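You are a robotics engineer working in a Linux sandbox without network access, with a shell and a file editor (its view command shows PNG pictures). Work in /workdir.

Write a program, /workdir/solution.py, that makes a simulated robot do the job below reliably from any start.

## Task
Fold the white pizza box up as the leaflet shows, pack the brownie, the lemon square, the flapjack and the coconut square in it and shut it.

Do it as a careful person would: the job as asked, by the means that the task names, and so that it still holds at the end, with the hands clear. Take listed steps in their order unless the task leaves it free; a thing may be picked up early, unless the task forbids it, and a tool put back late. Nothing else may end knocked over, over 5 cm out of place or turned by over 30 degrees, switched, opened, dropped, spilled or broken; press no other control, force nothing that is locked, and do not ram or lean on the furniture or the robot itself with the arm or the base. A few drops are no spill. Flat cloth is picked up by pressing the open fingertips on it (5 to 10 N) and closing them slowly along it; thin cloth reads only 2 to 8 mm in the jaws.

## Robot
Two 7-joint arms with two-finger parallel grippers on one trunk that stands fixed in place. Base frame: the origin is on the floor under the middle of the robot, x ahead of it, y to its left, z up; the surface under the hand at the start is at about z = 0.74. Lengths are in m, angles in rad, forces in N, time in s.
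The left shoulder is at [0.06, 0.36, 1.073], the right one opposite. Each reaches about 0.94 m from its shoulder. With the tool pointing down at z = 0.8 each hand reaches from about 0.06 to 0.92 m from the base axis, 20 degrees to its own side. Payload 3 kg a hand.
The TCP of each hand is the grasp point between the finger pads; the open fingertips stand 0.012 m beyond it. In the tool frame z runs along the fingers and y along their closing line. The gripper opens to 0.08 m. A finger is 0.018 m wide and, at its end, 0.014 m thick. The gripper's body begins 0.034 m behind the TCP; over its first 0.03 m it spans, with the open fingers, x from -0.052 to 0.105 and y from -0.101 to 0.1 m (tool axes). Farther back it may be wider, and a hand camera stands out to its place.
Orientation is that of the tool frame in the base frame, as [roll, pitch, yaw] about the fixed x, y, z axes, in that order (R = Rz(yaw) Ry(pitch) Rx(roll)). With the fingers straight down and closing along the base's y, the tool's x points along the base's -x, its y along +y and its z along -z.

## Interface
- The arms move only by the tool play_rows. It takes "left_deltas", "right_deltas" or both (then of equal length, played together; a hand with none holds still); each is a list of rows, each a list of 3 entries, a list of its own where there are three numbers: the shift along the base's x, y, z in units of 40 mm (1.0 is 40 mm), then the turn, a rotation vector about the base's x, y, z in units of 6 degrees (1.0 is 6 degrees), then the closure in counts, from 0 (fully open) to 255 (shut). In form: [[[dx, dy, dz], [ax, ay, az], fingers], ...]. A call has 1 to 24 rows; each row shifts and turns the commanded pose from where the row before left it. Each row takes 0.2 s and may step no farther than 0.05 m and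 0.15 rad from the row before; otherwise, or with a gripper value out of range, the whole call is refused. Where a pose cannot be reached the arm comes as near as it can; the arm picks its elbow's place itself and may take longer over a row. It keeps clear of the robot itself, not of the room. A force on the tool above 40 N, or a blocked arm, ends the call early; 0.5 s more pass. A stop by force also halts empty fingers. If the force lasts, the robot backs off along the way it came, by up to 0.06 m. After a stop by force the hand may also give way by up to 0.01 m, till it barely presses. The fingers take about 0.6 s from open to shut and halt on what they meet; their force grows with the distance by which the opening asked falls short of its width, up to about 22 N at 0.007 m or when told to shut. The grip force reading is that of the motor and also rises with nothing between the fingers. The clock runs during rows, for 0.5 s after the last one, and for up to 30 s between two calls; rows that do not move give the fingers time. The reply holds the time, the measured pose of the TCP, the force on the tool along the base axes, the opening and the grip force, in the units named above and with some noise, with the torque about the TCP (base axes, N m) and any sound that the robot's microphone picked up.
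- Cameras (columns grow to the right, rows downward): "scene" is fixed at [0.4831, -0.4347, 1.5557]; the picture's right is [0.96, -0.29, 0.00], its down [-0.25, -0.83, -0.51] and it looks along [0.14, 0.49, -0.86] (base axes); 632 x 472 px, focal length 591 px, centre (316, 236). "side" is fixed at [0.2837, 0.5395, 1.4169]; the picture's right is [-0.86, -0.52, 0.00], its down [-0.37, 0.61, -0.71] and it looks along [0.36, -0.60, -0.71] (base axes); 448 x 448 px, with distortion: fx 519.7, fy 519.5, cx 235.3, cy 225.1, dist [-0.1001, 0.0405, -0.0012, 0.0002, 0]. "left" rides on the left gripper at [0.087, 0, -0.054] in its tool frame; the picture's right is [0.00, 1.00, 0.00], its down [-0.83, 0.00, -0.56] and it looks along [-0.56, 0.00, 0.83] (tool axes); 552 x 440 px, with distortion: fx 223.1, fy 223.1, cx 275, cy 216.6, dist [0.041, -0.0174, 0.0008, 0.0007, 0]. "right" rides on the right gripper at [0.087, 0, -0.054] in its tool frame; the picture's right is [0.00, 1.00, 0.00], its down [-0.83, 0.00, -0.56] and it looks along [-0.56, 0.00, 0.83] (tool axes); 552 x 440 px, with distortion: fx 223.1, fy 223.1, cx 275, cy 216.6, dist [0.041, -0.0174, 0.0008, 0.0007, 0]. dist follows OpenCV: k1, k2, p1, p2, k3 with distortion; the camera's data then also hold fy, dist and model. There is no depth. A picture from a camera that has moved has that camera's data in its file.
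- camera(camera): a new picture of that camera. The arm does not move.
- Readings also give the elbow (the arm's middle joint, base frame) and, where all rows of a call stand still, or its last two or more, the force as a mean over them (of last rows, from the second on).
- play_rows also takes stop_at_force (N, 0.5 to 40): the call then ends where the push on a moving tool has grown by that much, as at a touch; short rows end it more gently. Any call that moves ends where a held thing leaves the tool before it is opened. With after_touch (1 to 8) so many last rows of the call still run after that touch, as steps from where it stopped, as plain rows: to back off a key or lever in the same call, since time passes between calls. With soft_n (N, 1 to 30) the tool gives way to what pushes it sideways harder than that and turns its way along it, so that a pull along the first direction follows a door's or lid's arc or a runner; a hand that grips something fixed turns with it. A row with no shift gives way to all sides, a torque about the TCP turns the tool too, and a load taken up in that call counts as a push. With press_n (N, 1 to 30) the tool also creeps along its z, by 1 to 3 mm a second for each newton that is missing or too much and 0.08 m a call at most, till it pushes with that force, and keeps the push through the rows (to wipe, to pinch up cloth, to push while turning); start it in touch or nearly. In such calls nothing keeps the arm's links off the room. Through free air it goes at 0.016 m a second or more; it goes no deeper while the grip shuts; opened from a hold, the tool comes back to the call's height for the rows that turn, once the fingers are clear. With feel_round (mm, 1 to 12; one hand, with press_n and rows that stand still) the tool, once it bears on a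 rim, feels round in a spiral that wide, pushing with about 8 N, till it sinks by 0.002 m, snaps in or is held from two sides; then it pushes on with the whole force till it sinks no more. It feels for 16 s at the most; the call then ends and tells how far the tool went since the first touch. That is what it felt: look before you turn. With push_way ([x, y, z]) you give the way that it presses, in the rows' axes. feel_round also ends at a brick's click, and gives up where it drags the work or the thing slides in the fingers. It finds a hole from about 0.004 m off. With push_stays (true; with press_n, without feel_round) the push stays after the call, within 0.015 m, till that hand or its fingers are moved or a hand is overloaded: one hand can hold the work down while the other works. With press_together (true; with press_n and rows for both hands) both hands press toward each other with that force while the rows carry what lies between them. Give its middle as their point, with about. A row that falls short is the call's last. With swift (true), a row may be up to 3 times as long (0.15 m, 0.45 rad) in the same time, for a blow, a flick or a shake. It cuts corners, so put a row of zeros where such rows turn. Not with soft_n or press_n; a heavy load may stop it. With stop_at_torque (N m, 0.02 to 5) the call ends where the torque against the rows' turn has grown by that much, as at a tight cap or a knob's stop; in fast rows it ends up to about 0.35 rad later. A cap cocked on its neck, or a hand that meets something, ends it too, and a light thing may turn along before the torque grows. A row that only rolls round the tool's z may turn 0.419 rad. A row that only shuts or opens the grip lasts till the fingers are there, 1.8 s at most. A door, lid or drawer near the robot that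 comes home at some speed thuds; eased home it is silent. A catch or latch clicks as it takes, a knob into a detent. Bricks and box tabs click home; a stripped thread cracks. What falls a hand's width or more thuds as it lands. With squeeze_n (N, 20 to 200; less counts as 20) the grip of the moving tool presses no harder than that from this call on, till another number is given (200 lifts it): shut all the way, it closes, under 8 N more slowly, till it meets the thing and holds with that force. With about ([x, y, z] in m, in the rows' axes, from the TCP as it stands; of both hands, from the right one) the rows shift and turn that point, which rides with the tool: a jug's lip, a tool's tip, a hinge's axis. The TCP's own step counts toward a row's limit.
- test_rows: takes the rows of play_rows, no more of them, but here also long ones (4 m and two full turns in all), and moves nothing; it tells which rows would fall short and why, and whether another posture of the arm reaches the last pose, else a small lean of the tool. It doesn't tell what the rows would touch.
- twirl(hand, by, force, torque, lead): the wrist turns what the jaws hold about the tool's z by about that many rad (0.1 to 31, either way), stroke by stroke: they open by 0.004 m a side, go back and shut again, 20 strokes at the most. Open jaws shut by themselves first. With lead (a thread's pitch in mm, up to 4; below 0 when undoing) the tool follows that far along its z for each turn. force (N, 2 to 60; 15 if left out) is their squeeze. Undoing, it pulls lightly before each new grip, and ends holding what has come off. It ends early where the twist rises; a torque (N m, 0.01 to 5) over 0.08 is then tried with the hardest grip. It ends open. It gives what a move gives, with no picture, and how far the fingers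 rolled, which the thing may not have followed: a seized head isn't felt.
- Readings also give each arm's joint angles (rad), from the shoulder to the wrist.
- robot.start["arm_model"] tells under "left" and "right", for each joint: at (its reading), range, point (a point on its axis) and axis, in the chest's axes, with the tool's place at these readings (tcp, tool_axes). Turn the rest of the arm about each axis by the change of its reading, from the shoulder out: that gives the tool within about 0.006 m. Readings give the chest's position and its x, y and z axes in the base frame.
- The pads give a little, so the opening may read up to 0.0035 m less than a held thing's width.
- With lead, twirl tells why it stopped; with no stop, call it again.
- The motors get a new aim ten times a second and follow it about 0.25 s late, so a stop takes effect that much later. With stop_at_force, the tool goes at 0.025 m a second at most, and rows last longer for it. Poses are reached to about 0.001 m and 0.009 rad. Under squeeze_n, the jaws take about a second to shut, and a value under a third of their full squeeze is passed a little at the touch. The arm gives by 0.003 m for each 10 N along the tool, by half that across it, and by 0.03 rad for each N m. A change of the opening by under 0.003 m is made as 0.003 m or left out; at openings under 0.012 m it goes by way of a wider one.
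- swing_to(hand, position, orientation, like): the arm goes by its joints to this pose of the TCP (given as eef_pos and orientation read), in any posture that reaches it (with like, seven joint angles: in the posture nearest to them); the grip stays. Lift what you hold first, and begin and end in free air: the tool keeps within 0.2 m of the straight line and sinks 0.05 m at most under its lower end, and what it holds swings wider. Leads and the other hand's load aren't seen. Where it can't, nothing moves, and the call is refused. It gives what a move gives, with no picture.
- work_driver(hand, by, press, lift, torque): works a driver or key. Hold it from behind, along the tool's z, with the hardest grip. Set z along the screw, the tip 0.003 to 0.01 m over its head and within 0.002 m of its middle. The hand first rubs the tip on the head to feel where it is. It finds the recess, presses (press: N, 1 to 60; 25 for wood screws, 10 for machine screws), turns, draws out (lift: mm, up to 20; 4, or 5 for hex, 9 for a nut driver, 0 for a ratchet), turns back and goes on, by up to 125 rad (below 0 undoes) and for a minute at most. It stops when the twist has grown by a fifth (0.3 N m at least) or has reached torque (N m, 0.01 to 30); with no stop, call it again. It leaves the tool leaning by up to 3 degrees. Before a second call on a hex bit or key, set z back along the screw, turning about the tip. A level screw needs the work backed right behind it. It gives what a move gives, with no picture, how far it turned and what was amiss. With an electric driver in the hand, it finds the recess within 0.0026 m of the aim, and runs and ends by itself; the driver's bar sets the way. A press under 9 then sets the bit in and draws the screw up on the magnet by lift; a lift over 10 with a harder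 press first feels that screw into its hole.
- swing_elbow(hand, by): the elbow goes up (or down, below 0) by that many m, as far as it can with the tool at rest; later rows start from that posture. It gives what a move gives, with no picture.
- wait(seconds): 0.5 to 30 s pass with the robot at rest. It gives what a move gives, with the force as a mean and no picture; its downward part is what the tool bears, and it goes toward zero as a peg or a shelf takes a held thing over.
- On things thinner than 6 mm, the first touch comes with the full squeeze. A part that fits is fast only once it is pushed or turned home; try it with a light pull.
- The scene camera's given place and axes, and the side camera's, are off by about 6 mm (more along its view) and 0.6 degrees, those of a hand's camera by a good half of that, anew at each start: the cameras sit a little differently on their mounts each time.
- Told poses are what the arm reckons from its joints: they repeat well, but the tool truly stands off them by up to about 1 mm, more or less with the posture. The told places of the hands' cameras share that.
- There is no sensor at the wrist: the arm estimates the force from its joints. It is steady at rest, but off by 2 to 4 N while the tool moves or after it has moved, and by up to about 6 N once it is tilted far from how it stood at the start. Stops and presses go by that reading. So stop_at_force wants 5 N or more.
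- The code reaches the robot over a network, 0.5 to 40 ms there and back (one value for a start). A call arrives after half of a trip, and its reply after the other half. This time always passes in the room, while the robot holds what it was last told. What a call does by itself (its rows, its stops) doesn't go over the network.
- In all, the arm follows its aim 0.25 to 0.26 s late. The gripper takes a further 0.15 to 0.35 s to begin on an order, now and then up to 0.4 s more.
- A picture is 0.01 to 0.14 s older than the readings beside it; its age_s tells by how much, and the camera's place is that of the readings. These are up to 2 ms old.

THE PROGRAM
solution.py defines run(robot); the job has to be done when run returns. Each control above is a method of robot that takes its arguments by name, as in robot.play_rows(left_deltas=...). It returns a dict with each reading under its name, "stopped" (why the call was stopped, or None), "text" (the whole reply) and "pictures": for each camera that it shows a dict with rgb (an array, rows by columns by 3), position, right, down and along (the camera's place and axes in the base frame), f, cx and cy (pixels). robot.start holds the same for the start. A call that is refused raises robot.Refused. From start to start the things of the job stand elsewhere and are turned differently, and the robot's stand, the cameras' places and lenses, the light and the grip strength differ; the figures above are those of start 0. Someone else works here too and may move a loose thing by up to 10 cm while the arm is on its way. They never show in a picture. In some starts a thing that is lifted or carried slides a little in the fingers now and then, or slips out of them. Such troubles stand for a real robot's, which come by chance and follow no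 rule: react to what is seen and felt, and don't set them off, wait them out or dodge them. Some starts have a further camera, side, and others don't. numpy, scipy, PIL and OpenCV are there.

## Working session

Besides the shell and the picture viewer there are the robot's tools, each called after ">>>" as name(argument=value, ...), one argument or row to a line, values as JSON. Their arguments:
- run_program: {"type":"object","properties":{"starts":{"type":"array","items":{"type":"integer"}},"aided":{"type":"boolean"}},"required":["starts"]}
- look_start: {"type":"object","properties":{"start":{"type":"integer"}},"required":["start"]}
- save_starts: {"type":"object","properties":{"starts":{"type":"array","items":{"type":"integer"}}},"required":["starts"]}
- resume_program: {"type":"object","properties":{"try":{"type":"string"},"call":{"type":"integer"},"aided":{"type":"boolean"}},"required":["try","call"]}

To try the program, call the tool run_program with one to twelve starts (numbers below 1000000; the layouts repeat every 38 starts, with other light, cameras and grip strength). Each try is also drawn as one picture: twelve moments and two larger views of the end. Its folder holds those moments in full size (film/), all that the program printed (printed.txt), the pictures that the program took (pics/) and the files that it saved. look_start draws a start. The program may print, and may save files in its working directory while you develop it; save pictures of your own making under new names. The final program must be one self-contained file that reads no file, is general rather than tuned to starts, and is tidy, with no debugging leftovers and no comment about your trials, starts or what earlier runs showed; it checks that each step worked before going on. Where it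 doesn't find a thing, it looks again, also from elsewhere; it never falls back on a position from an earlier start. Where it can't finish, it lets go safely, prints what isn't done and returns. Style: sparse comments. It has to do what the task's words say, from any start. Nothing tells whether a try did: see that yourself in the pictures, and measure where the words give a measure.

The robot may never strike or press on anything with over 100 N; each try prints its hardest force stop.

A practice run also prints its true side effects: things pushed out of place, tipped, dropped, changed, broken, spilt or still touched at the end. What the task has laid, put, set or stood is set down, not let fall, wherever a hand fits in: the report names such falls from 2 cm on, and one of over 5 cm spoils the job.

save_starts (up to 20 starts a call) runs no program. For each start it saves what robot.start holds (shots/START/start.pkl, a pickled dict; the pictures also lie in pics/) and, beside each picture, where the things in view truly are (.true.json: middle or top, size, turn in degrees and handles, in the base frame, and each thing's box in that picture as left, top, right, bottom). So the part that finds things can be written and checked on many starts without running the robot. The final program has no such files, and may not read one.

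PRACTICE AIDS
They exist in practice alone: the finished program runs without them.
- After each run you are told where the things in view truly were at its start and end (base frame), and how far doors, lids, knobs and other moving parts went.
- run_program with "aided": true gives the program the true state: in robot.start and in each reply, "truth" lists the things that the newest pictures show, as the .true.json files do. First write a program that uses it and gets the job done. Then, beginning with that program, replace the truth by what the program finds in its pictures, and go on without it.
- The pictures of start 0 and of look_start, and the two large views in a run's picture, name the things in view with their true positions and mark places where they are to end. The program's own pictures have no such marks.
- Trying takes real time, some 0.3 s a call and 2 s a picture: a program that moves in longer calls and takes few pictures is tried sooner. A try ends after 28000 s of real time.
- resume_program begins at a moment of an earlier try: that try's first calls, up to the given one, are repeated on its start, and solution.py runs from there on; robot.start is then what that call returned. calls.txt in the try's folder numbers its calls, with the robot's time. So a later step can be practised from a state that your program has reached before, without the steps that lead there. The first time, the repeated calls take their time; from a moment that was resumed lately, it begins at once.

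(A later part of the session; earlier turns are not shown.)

View /workdir/pics/scenes_b.png

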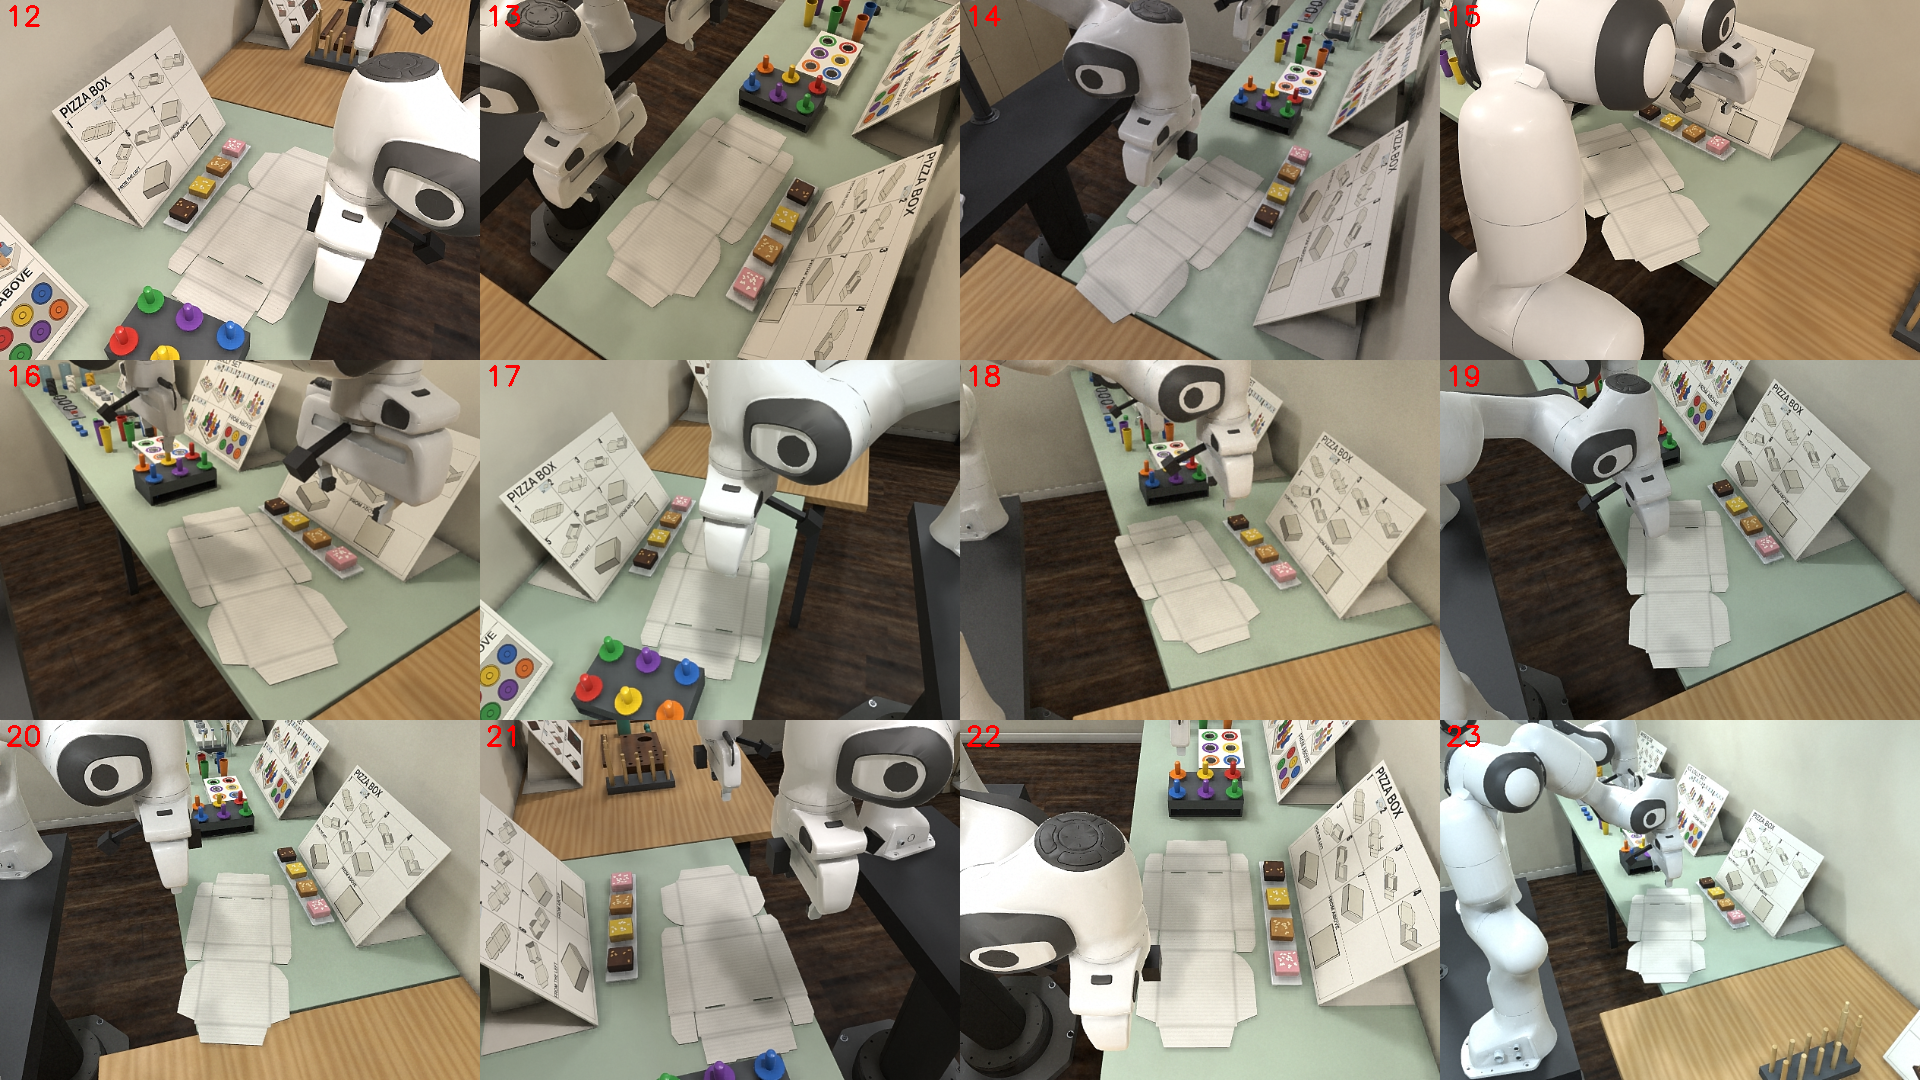

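View /workdir/pics/scenes_c.png

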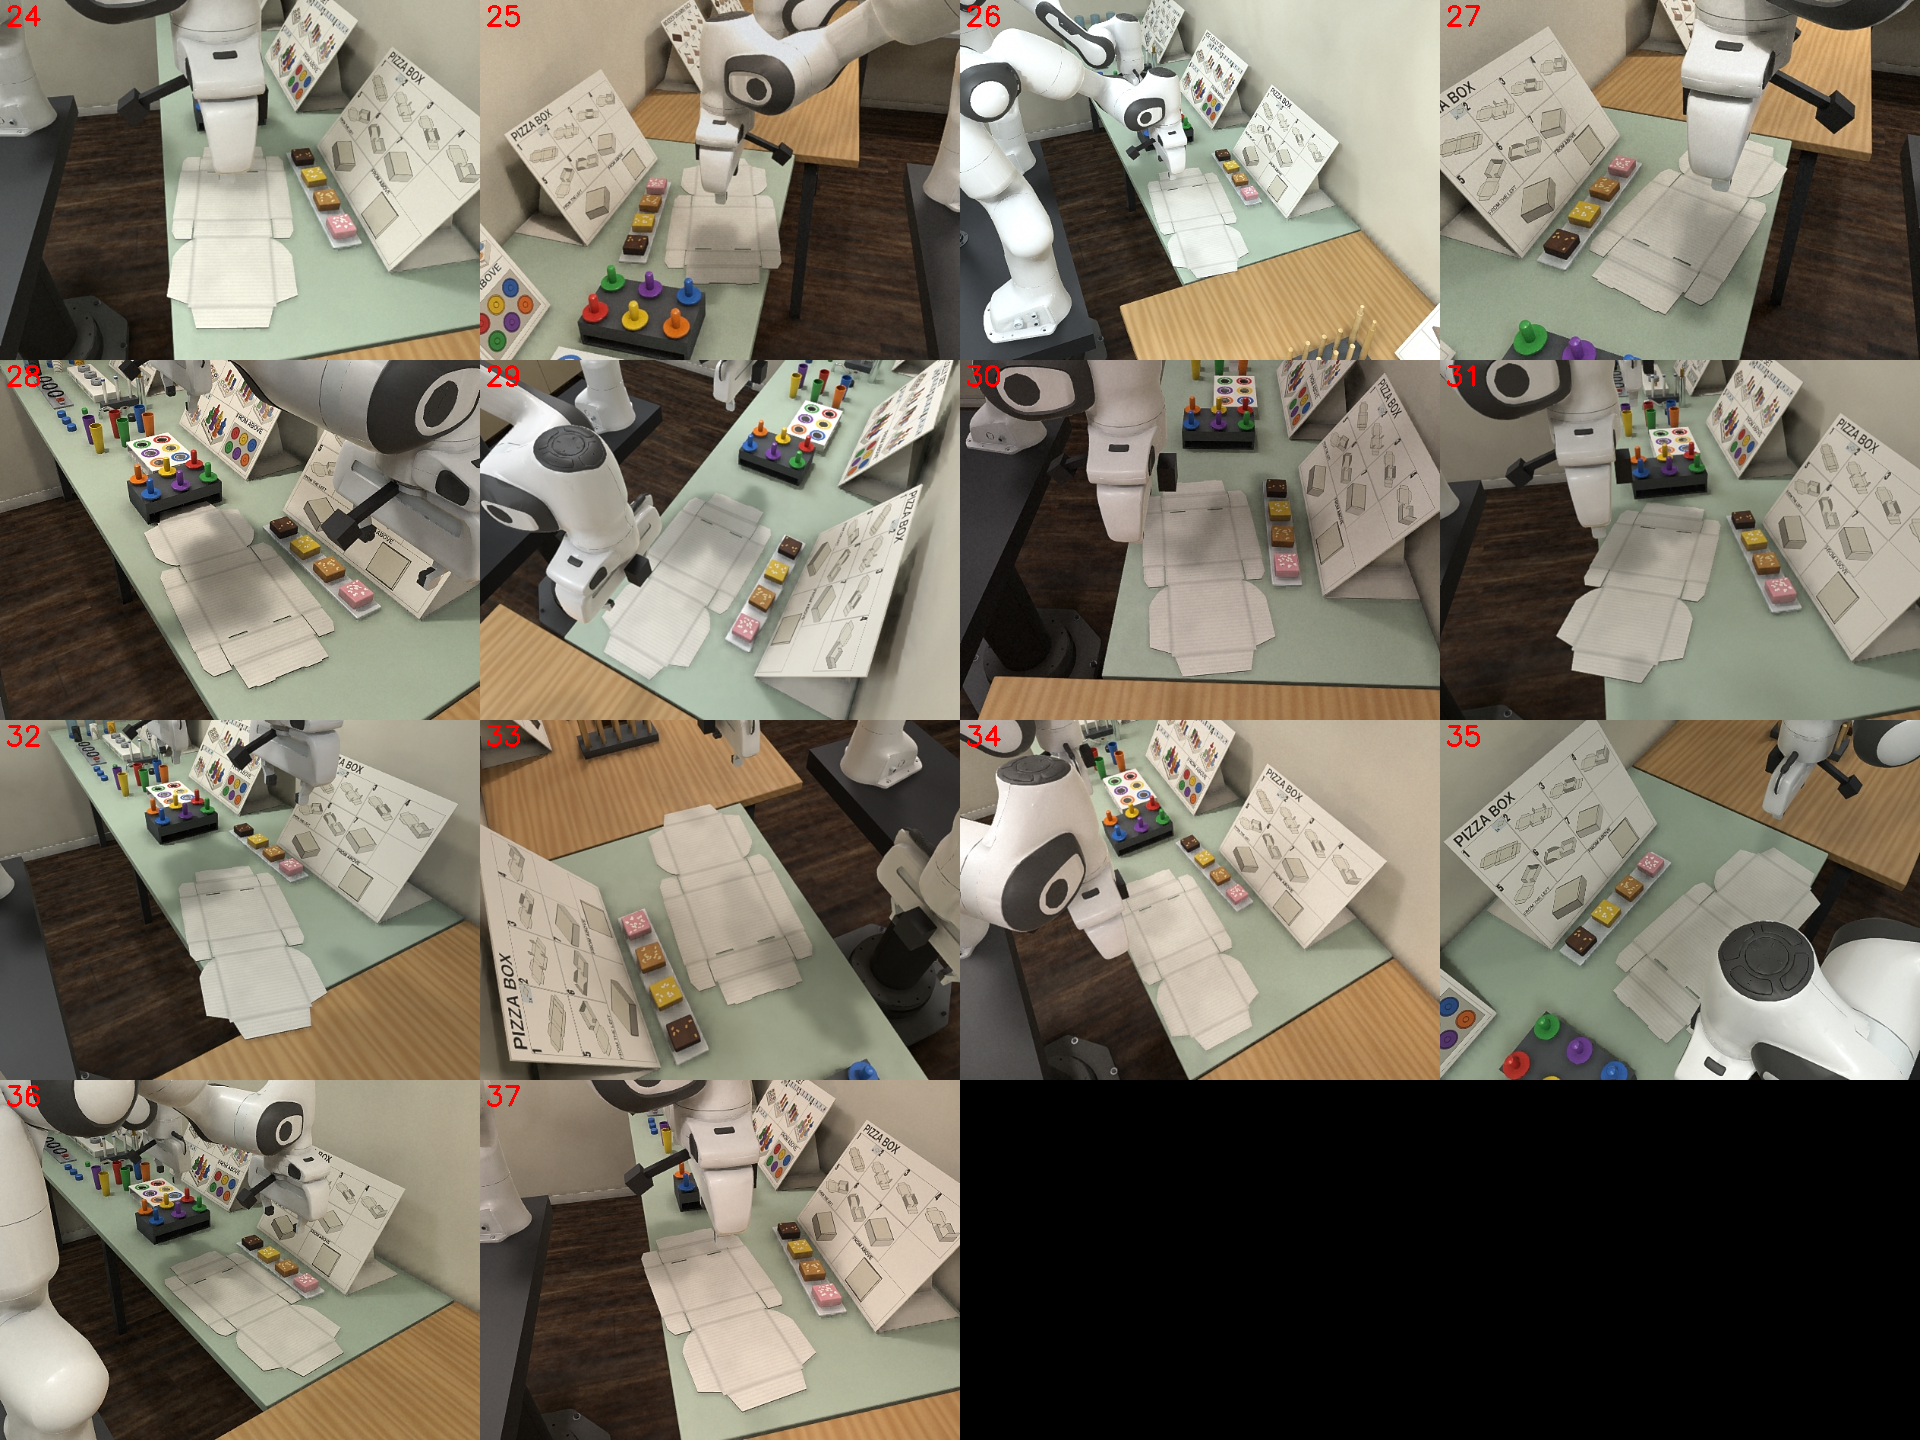

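```bash
cd /workdir; python3 -c "
import json,glob,pickle,numpy as np
from collections import defaultdict
acc=defaultdict(list)
ex={}
for i in range(38):
    th={}
    for f in glob.glob(f'shots/{i}/pics/*.true.json'):
        for t in json.load(open(f))['things']: th[t['name']]=t
    b=th['white pizza box']; c=np.array(b['centre']); a=np.radians(b['yaw'])
    R=np.array([[np.cos(a),-np.sin(a),0],[np.sin(a),np.cos(a),0],[0,0,1]])
    c[2]=0.74
    for n,t in th.items():
        if n.startswith('white pizza box ') and 'pivot' in t:
            ex[n]=t
            acc[n].append(np.r_[R.T@(np.array(t['centre'])-c),R.T@(np.array(t['pivot'])-c),R.T@np.array(t['axis']), R.T@(np.array(t['handles'][0])-c) if 'handles' in t else [0,0,0]])
np.set_printoptions(precision=4,suppress=True,linewidth=200)
for n,v in acc.items():
    print(n[16:].ljust(16),np.mean(v,0),ex[n]['shut_open'],ex[n]['now'], len(v))
print(ex)
"
```

```text
lid flap         [ 0.0002  0.3173  0.0015  0.0002  0.2976  0.0015  1.0008 -0.0002  0.      0.0002  0.3295  0.0015] [90.0, 0.0] 0.0 25
lid              [0.0002 0.2164 0.0013 0.     0.1346 0.0011 1.0008 0.0001 0.     0.     0.     0.    ] [90.0, 0.0] 0.0 26
right lid wing   [ 0.0958  0.2194  0.001   0.0771  0.2163  0.001  -0.0006 -1.0004  0.      0.1091  0.2303  0.001 ] [90.0, 0.0] 0.0 22
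right back ear   [ 0.1056  0.1103  0.0014  0.1063  0.0832  0.0014  1.0005 -0.0009  0.      0.1013  0.1306  0.0014] [90.0, 0.0] -0.0 14
inner wall       [ 0.0003 -0.1651  0.0013  0.0001 -0.1413  0.0013 -1.0004 -0.0009  0.      0.0002 -0.1806  0.001 ] [90.0, 0.0] 0.0 22
right front ear  [ 0.1057 -0.1123  0.0013  0.1064 -0.083   0.0013 -0.9999 -0.0013  0.      0.1015 -0.1351  0.001 ] [90.0, 0.0] -0.0 16
wall top         [ 0.0003 -0.1381  0.0013  0.0003 -0.1347  0.0013 -1.0007 -0.0014  0.      0.      0.      0.    ] [90.0, 0.0] -0.0 16
front wall       [ 0.0001 -0.1109  0.0013  0.0001 -0.0867  0.0013 -1.0005  0.0005  0.      0.      0.      0.    ] [90.0, 0.0] -0.0 12
back wall        [ 0.0001  0.1109  0.0014  0.0001  0.0868  0.0014  1.0009 -0.0001  0.      0.      0.      0.    ] [90.0, 0.0] -0.0 14
left lid wing    [-0.0955  0.2194  0.0015 -0.0769  0.2164  0.0015  0.0006  1.0002  0.004  -0.1089  0.2305  0.0016] [90.0, 0.0] 0.0 15
left back ear    [-0.1055  0.1104  0.0016 -0.106   0.0834  0.0016  1.0009  0.0013  0.     -0.0959  0.1308  0.0016] [90.0, 0.0] -0.0 5
right side       [ 0.1058  0.0003  0.0016  0.0819  0.0003  0.0016  0.0014 -1.      0.      0.      0.      0.    ] [90.0, 0.0] -0.0 5
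left side        [-0.1059 -0.0007  0.002  -0.0817 -0.0004  0.002  -0.009   0.9985  0.      0.      0.      0.    ] [90.0, 0.0] -0.0 1
left front ear   [-0.1046 -0.1131  0.001  -0.106  -0.0837  0.001  -0.9985 -0.0084  0.     -0.0952 -0.1354  0.001 ] [90.0, 0.0] -0.0 1
{'white pizza box lid flap': {'name': 'white pizza box lid flap', 'centre': [0.507, -0.185, 0.741], 'handles': [[0.505, -0.197, 0.741]], 'moves': 'turns', 'axis': [-0.98, 0.19, 0.0], 'pivot': [0.511, -0.165, 0.741], 'now': 0.0, 'shut_open': [90.0, 0.0]}, 'white pizza box lid': {'name': 'white pizza box lid', 'centre': [0.526, -0.086, 0.741], 'moves': 'turns', 'axis': [-0.98, 0.19, 0.0], 'pivot': [0.541, -0.005, 0.741], 'now': 0.0, 'shut_open': [90.0, 0.0], 'box': [-12, 167, 83, 254]}, 'white pizza box right lid wing': {'name': 'white pizza box right lid wing', 'centre': [0.432, -0.071, 0.741], 'handles': [[0.416, -0.079, 0.741]], 'moves': 'turns', 'axis': [0.19, 0.98, 0.0], 'pivot': [0.451, -0.071, 0.741], 'now': 0.0, 'shut_open': [90.0, 0.0], 'box': [-12, 141, 48, 177]}, 'white pizza box right back ear': {'name': 'white pizza box right back ear', 'centre': [0.463, -0.01, 0.742], 'handles': [[0.466, -0.03, 0.742]], 'moves': 'turns', 'axis': [-1.0, 0.05, 0.0], 'pivot': [0.464, 0.017, 0.742], 'now': -0.0, 'shut_open': [90.0, 0.0], 'box': [28, 99, 75, 130]}, 'white pizza box inner wall': {'name': 'white pizza box inner wall', 'centre': [0.533, 0.17, 0.741], 'handles': [[0.531, 0.185, 0.741]], 'moves': 'turns', 'axis': [0.99, 0.14, 0.0], 'pivot': [0.537, 0.146, 0.741], 'now': 0.0, 'shut_open': [90.0, 0.0], 'box': [137, 71, 219, 199]}, 'white pizza box right front ear': {'name': 'white pizza box right front ear', 'centre': [0.484, 0.257, 0.741], 'handles': [[0.493, 0.279, 0.741]], 'moves': 'turns', 'axis': [0.98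, -0.19, 0.0], 'pivot': [0.478, 0.229, 0.741], 'now': -0.0, 'shut_open': [90.0, 0.0], 'box': [207, 171, 248, 203]}, 'white pizza box wall top': {'name': 'white pizza box wall top', 'centre': [0.537, 0.143, 0.741], 'moves': 'turns', 'axis': [0.99, 0.14, 0.0], 'pivot': [0.538, 0.14, 0.741], 'now': -0.0, 'shut_open': [90.0, 0.0], 'box': [131, 75, 189, 199]}, 'white pizza box front wall': {'name': 'white pizza box front wall', 'centre': [0.541, 0.116, 0.741], 'moves': 'turns', 'axis': [0.99, 0.14, 0.0], 'pivot': [0.544, 0.092, 0.741], 'now': -0.0, 'shut_open': [90.0, 0.0], 'box': [89, 71, 187, 205]}, 'white pizza box back wall': {'name': 'white pizza box back wall', 'centre': [0.546, 0.018, 0.741], 'moves': 'turns', 'axis': [-0.98, 0.19, 0.0], 'pivot': [0.55, 0.042, 0.741], 'now': -0.0, 'shut_open': [90.0, 0.0], 'box': [51, 173, 112, 260]}, 'white pizza box left lid wing': {'name': 'white pizza box left lid wing', 'centre': [0.62, -0.107, 0.741], 'handles': [[0.631, -0.12, 0.741]], 'moves': 'turns', 'axis': [-0.19, -0.98, 0.0], 'pivot': [0.602, -0.1, 0.741], 'now': 0.0, 'shut_open': [90.0, 0.0], 'box': [-12, 242, 80, 265]}, 'white pizza box left back ear': {'name': 'white pizza box left back ear', 'centre': [0.654, -0.175, 0.742], 'handles': [[0.639, -0.191, 0.742]], 'moves': 'turns', 'axis': [-0.96, 0.29, 0.0], 'pivot': [0.662, -0.149, 0.742], 'now': -0.0, 'shut_open': [90.0, 0.0]}, 'white pizza box right side': {'name': 'white pizza box right side', 'centre': [0.453, -0.009, 0.742], 'moves': 'turns', 'axis': [0.05, 1.0, 0.0], 'pivot': [0.477, -0.011, 0.742], 'now': -0.0, 'shut_open': [90.0, 0.0], 'box': [137, 92, 273, 140]}, 'white pizza box left side': {'name': 'white pizza box left side', 'centre': [0.734, -0.195, 0.742], 'moves': 'turns', 'axis': [-0.13, -0.99, 0.0], 'pivot':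 [0.71, -0.192, 0.742], 'now': -0.0, 'shut_open': [90.0, 0.0], 'box': [138, 258, 212, 278]}, 'white pizza box left front ear': {'name': 'white pizza box left front ear', 'centre': [0.688, 0.095, 0.741], 'handles': [[0.676, 0.116, 0.741]], 'moves': 'turns', 'axis': [0.99, 0.13, 0.0], 'pivot': [0.693, 0.066, 0.741], 'now': -0.0, 'shut_open': [90.0, 0.0], 'box': [196, 130, 237, 161]}}
```

```bash
mkdir -p /workdir/dev && cd /workdir && cat > dev/base0.py <<'EOF'
import numpy as np
import cv2
from scipy.spatial.transform import Rotation as Rot

DOWN = np.diag([-1.0, 1.0, -1.0])
def rz(d): return Rot.from_euler('z', d, degrees=True).as_matrix()
def ry(d): return Rot.from_euler('y', d, degrees=True).as_matrix()
def rx(d): return Rot.from_euler('x', d, degrees=True).as_matrix()

class Bot:
    def __init__(s, robot):
        s.r = robot; s.last = robot.start
        s.grip = {h: int(np.clip(round(255*(1-robot.start[h+'_opening']/0.08)),0,255)) for h in ('left','right')}
    def pose(s, h):
        return np.array(s.last[h+'_eef_pos']), Rot.from_euler('xyz', s.last[h+'_orientation']).as_matrix()
    def move(s, h, p, R=None, g=None, step=0.04, **kw):
        p0, R0 = s.pose(h)
        if R is None: R = R0
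        if g is not None: s.grip[h] = g
        d = np.array(p)-p0; w = Rot.from_matrix(R@R0.T).as_rotvec()
        n = int(max(1, np.ceil(np.linalg.norm(d)/step), np.ceil(np.linalg.norm(w)/0.13)))
        rows = [[list(d/n/0.04), list(np.degrees(w)/n/6), s.grip[h]]]*n
        for i in range(0, n, 24):
            s.last = s.r.play_rows(**{h+'_deltas': rows[i:i+24]}, **kw)
        print(h, np.round(p,3), s.last[h+'_eef_pos'], s.last[h+'_force'], s.last['stopped'])
        return s.last
EOF
cat dev/base0.py > solution.py; cat >> solution.py <<'EOF'
import pickle
def run(robot):
    b = Bot(robot)
    pics = []
    def snap(h):
        r = robot.camera(camera=h); pics.append(r['pictures'][h]); print(r.keys())
    R = ry(-20) @ DOWN
    for p in ([0.82,-0.10,0.90],[0.82,0.0,0.90],[0.82,0.08,0.90],[0.86,0.08,0.99],[0.86,0.0,0.99],[0.86,-0.10,0.99]):
        b.move('right', p, R); snap('right')
    print(b.last['text'])
    R = ry(30) @ DOWN
    for p in ([0.62,-0.20,0.86],[0.64,-0.05,0.86],[0.66,0.1,0.86],[0.66,0.2,0.86], [0.65,0.0,1.0]):
        b.move('right', p, R); snap('right')
    pickle.dump(pics, open('pics.pkl','wb'))
EOF
```

```text
(no output)
```

>>> run_program(
  starts=[0],
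  aided=true,
)

```text
start 0: the program ran to its end; ended at 16 s after 22 calls; force stops 0; side effects: none; picture: runs/003_start0/film.png
truly, at the start (base frame, m): white pizza box middle [0.602, 0.075, 0.741], turned 169.0 degrees; brownie middle [0.801, 0.123, 0.759], turned -92.0 degrees; white pizza box inside top [0.602, 0.073, 0.743], turned 169.0 degrees; lemon square middle [0.801, 0.041, 0.759], turned -88.0 degrees; flapjack middle [0.801, -0.041, 0.759], turned -93.0 degrees; coconut square middle [0.801, -0.123, 0.759], turned -89.0 degrees; white pizza box lid flap middle [0.542, -0.236, 0.741], turned to 0.0 degrees (shut 90.0, open 0.0); purple lolly stick middle [0.638, 0.327, 0.797], turned -90.0 degrees; blue lolly stick middle [0.563, 0.327, 0.797], turned -90.0 degrees; white pizza box lid middle [0.561, -0.137, 0.741], turned to 0.0 degrees (shut 90.0, open 0.0); white pizza box right lid wing middle [0.466, -0.122, 0.741], turned to 0.0 degrees (shut 90.0, open 0.0); green lolly stick middle [0.713, 0.327, 0.797], turned -90.0 degrees; yellow lolly stick middle [0.638, 0.403, 0.797], turned -90.0 degrees; orange lolly stick middle [0.563, 0.403, 0.797], turned -90.0 degrees; red lolly stick middle [0.713, 0.403, 0.797], turned -90.0 degrees; stick holder middle [0.638, 0.365, 0.769], turned -90.0 degrees
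truly, at the end (base frame, m): white pizza box middle [0.602, 0.075, 0.741], turned 169.0 degrees; brownie middle [0.801, 0.123, 0.759], turned -92.0 degrees; white pizza box inside top [0.602, 0.073, 0.743], turned 169.0 degrees; lemon square middle [0.801, 0.041, 0.759], turned -88.0 degrees; flapjack middle [0.801, -0.041, 0.759], turned -93.0 degrees; coconut square middle [0.801, -0.123, 0.759], turned -89.0 degrees; purple lolly stick middle [0.638, 0.327, 0.797], turned -90.0 degrees; white pizza box left back ear middle [0.685, -0.053, 0.741], turned to 0.0 degrees (shut 90.0, open 0.0); white pizza box back wall middle [0.581, -0.034, 0.741], turned to -0.0 degrees (shut 90.0, open 0.0); blue lolly stick middle [0.563, 0.327, 0.797], turned -90.0 degrees; white pizza box left side middle [0.706, 0.055, 0.741], turned to 0.0 degrees (shut 90.0, open 0.0); green lolly stick middle [0.713, 0.327, 0.797], turned -90.0 degrees; yellow lolly stick middle [0.638, 0.403, 0.797], turned -90.0 degrees; orange lolly stick middle [0.563, 0.403, 0.797], turned -90.0 degrees; narrow platter middle [0.801, 0.0, 0.744], turned -90.0 degrees; red lolly stick middle [0.713, 0.403, 0.797], turned -90.0 degrees
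truly, parts that move: white pizza box lid flap turns from 90 (shut) to 0 (open) degrees: 0 at the start, 0 to 0 on the way, 0 at the end; white pizza box lid turns from 90 (shut) to 0 (open) degrees: 0 at the start, 0 to 0 on the way, 0 at the end; white pizza box right lid wing turns from 90 (shut) to 0 (open) degrees: 0 at the start, 0 to 0 on the way, 0 at the end; white pizza box left back ear turns from 90 (shut) to 0 (open) degrees: 0 at the start, 0 to 0 on the way, 0 at the end; white pizza box left lid wing turns from 90 (shut) to 0 (open) degrees: 0 at the start, 0 to 0 on the way, 0 at the end; white pizza box left side turns from 90 (shut) to 0 (open) degrees: 0 at the start, 0 to 0 on the way, 0 at the end; white pizza box left front ear turns from 90 (shut) to 0 (open) degrees: -0 at the start, -0 to -0 on the way, -0 at the end; white pizza box front wall turns from 90 (shut) to 0 (open) degrees: -0 at the start, -0 to -0 on the way, -0 at the end
right [ 0.82 -0.1   0.9 ] [0.8197, -0.0999, 0.9001] [-1.0, -1.9, 0.2] None
dict_keys(['stopped', 'text', 'taken', 'truth', 'pictures'])
right [0.82 0.   0.9 ] [0.8201, -0.0013, 0.8998] [1.0, -2.0, -0.6] None
dict_keys(['stopped', 'text', 'taken', 'truth', 'pictures'])
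right [0.82 0.08 0.9 ] [0.8191, 0.0562, 0.9008] [-0.4, -0.2, 0.8] None
dict_keys(['stopped', 'text', 'taken', 'truth', 'pictures'])
right [0.86 0.08 0.99] [0.8196, 0.0562, 0.9018] [-1.0, -1.4, 0.2] None
dict_keys(['stopped', 'text', 'taken', 'truth', 'pictures'])
right [0.86 0.   0.99] [0.8265, 0.0427, 0.9212] [0.0, -2.1, 0.1] None
dict_keys(['stopped', 'text', 'taken', 'truth', 'pictures'])
right [ 0.86 -0.1   0.99] [0.86, -0.0999, 0.9901] [0.0, -0.4, -0.2] None
dict_keys(['stopped', 'text', 'taken', 'truth', 'pictures'])
t: 8.2
left_eef_pos: [0.6186, 0.299, 1.0711]
left_orientation: [3.142, 0.0, 3.141]
left_force: [-1.7, -0.6, -0.3]
left_torque: [0.15, -0.18, -0.01]
left_opening: 0.0799
left_grasp_force: 0.0
left_joint angles: [0.047, 0.044, 0.063, 2.016, -0.002, 1.084, 0.11]
left_elbow: [0.1557, 0.3499, 1.3851]
right_eef_pos: [0.86, -0.0999, 0.9901]
right_orientation: [-3.14, 0.353, -3.136]
right_force: [0.0, -0.4, -0.2]
right_torque: [-0.11, 0.13, -0.18]
right_opening: 0.0799
right_grasp_force: 0.0
right_joint angles: [0.309, 0.913, 0.044, 0.984, -0.185, 0.918, 0.414]
right_elbow: [0.3451, -0.265, 1.201]
right joints allow a turn about the tool's z of: [1.745, -4.189]
chest position: [-0.0001, -0.0001, 1.073]
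chest axes: [[1.0, -0.0001, 0.0], [0.0001, 1.0, 0.0], [0.0, 0.0, 1.0]]
right [ 0.62 -0.2   0.86] [0.6206, -0.2003, 0.8595] [-2.1, 1.3, -0.5] None
dict_keys(['stopped', 'text', 'taken', 'truth', 'pictures'])
right [ 0.64 -0.05  0.86] [0.639, -0.0488, 0.8597] [-3.3, 0.1, 0.4] None
dict_keys(['stopped', 'text', 'taken', 'truth', 'pictures'])
right [0.66 0.1  0.86] [0.6509, 0.0343, 0.8607] [-4.2, 1.8, 1.5] None
dict_keys(['stopped', 'text', 'taken', 'truth', 'pictures'])
right [0.66 0.2  0.86] [0.6503, 0.0351, 0.8603] [-3.5, 0.1, 0.3] None
dict_keys(['stopped', 'text', 'taken', 'truth', 'pictures'])
right [0.65 0.   1.  ] [0.6501, 0.0, 0.9994] [-4.6, -1.7, 0.7] None
dict_keys(['stopped', 'text', 'taken', 'truth', 'pictures'])
```

```bash
cd /workdir; ls -R runs | head -80; cat runs/003_start0/calls.txt | head -30; python3 -c "
import cv2,glob,numpy as np
fs=sorted(glob.glob('runs/003_start0/pics/*right.png'))
print(fs)
ims=[cv2.rotate(cv2.imread(f),cv2.ROTATE_180) for f in fs]
while len(ims)%3: ims.append(ims[0]*0)
cv2.imwrite('pics/v.png',np.vstack([np.hstack(ims[j:j+3]) for j in range(0,len(ims),3)]))
"
```

```text
runs:
003_start0

runs/003_start0:
calls.txt
film
film.png
pics
pics.pkl
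printed.txt
solution.py

runs/003_start0/film:
00_0s.png
01_0s.png
02_6s.png
03_6s.png
04_6s.png
05_6s.png
06_12s.png
07_12s.png
08_12s.png
09_12s.png
10_16s.png
11_16s.png

runs/003_start0/pics:
000_left.json
000_left.png
000_right.json
000_right.png
000_scene.json
000_scene.png
000_side.json
000_side.png
002_right.json
002_right.png
004_right.json
004_right.png
006_right.json
006_right.png
009_right.json
009_right.png
011_right.json
011_right.png
013_right.json
013_right.png
015_right.json
015_right.png
018_right.json
018_right.png
020_right.json
020_right.png
022_right.json
022_right.png
024_right.json
024_right.png
1 2.4 s play_rows
2 2.4 s camera
3 3.5 s play_rows
4 3.5 s camera
5 4.9 s play_rows
6 4.9 s camera
7 5.6 s play_rows
8 5.6 s camera
9 6.5 s play_rows
10 6.5 s camera
11 8.2 s play_rows
12 8.2 s camera
13 10.5 s play_rows
14 10.5 s camera
15 12.1 s play_rows
16 12.1 s camera
17 13.5 s play_rows
18 13.5 s camera
19 14.2 s play_rows
20 14.2 s camera
21 15.6 s play_rows
22 15.6 s camera
['runs/003_start0/pics/000_right.png', 'runs/003_start0/pics/002_right.png', 'runs/003_start0/pics/004_right.png', 'runs/003_start0/pics/006_right.png', 'runs/003_start0/pics/009_right.png', 'runs/003_start0/pics/011_right.png', 'runs/003_start0/pics/013_right.png', 'runs/003_start0/pics/015_right.png', 'runs/003_start0/pics/018_right.png', 'runs/003_start0/pics/020_right.png', 'runs/003_start0/pics/022_right.png', 'runs/003_start0/pics/024_right.png']
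```

View /workdir/pics/v.png

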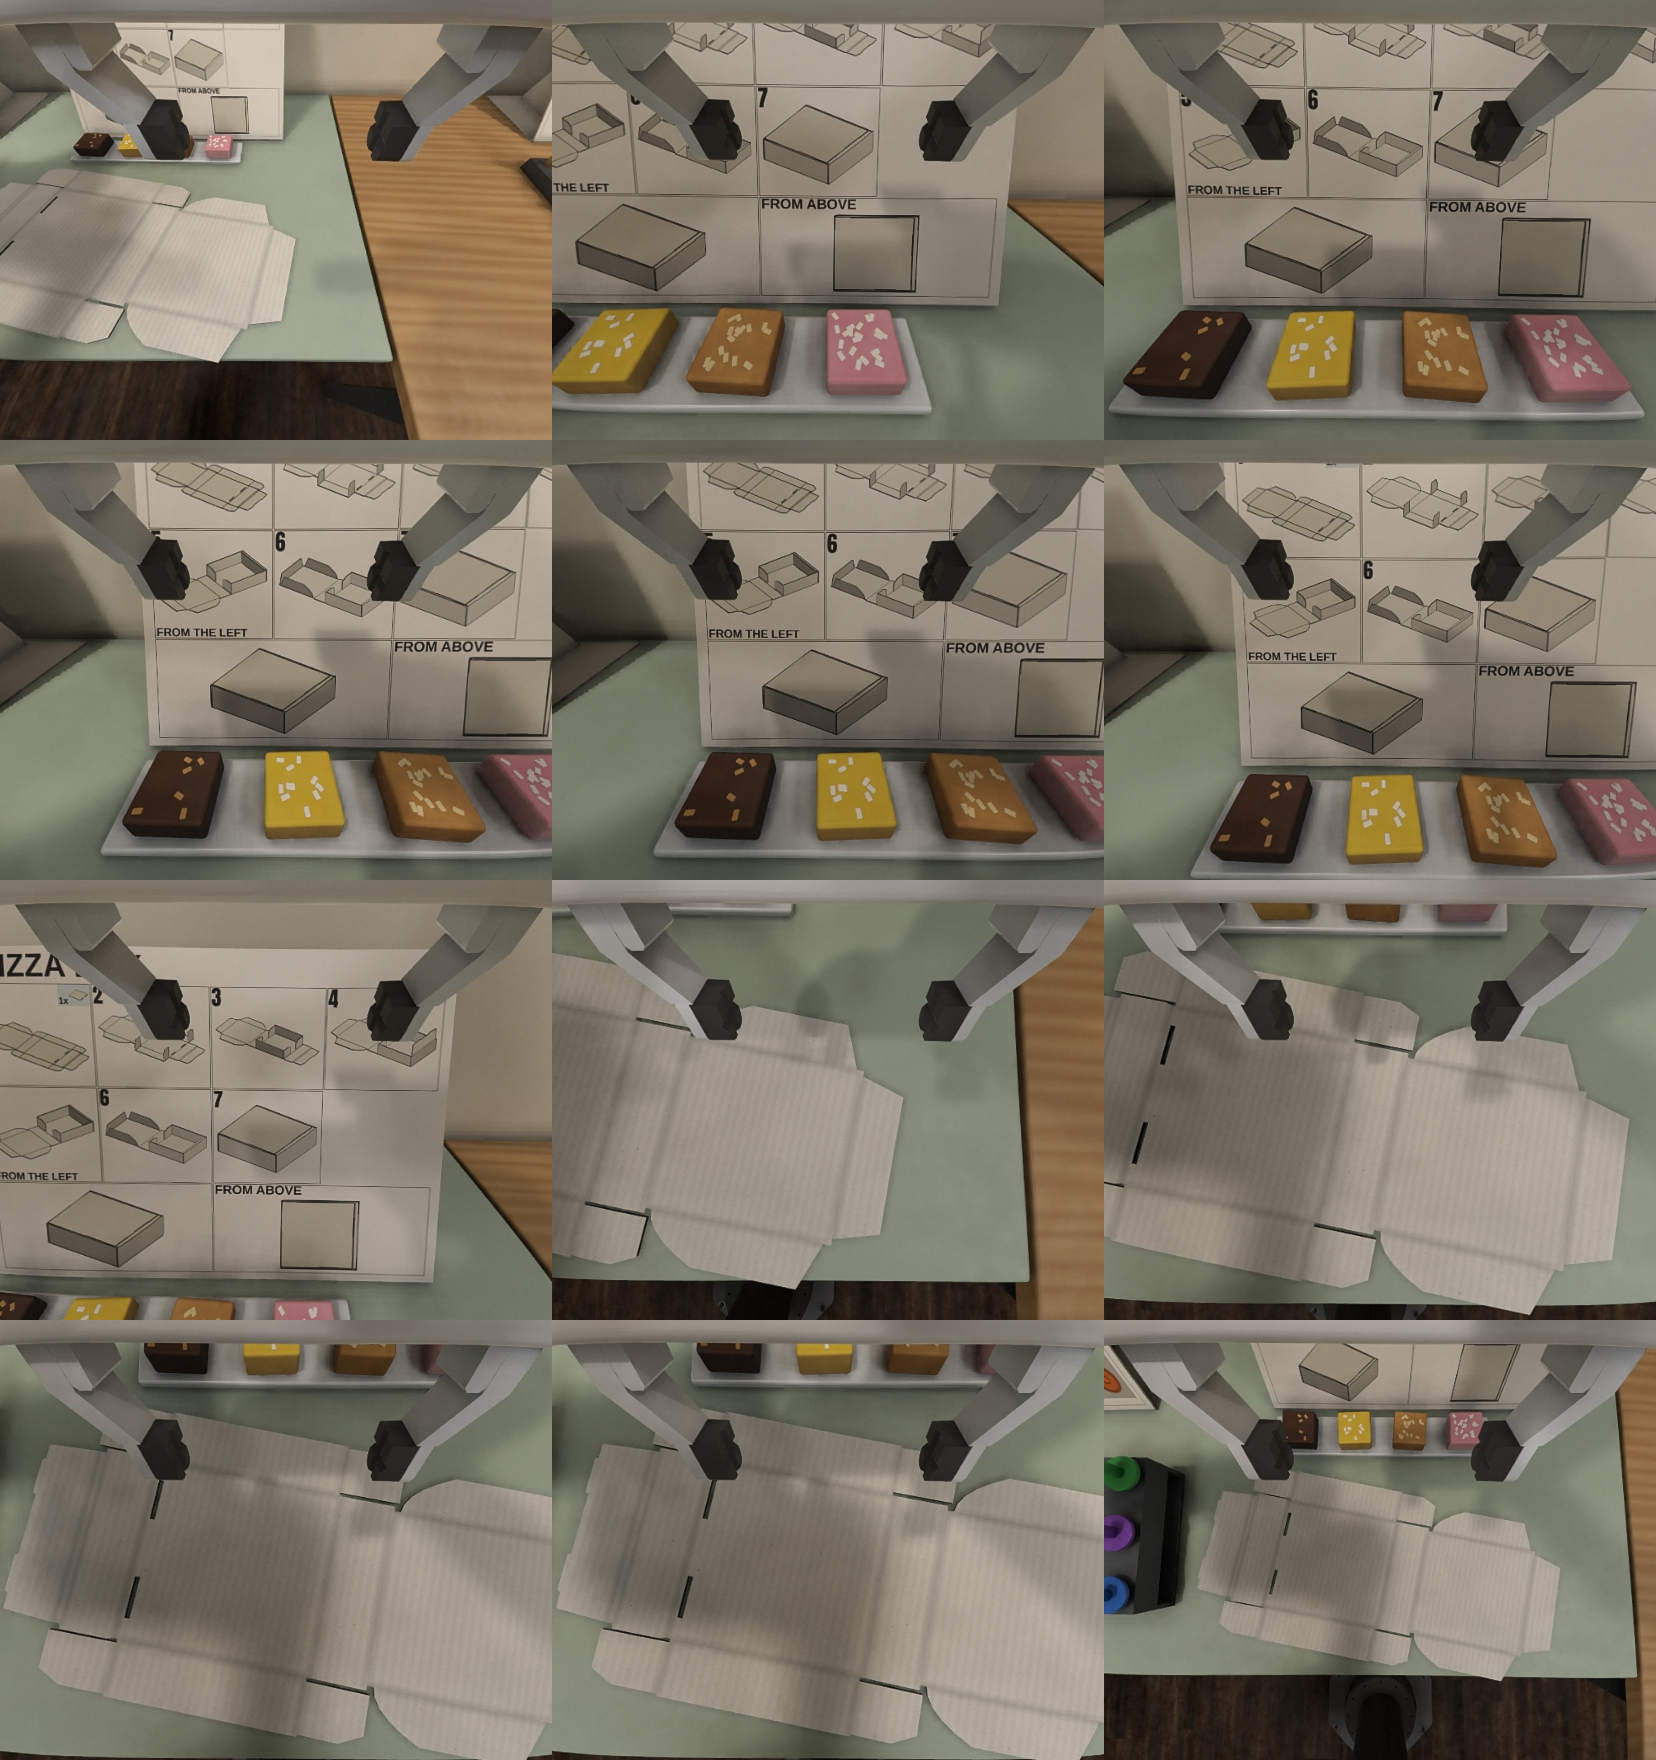

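```bash
cd /workdir; python3 -c "
import cv2,glob,numpy as np
a=cv2.rotate(cv2.imread('runs/003_start0/pics/013_right.png'),cv2.ROTATE_180)[90:310,0:450]
b=cv2.rotate(cv2.imread('runs/003_start0/pics/011_right.png'),cv2.ROTATE_180)[15:235,100:550]
cv2.imwrite('pics/v.png',cv2.resize(np.vstack([a,b]),None,fx=4,fy=4,interpolation=cv2.INTER_CUBIC))
"
```

```text
(no output)
```

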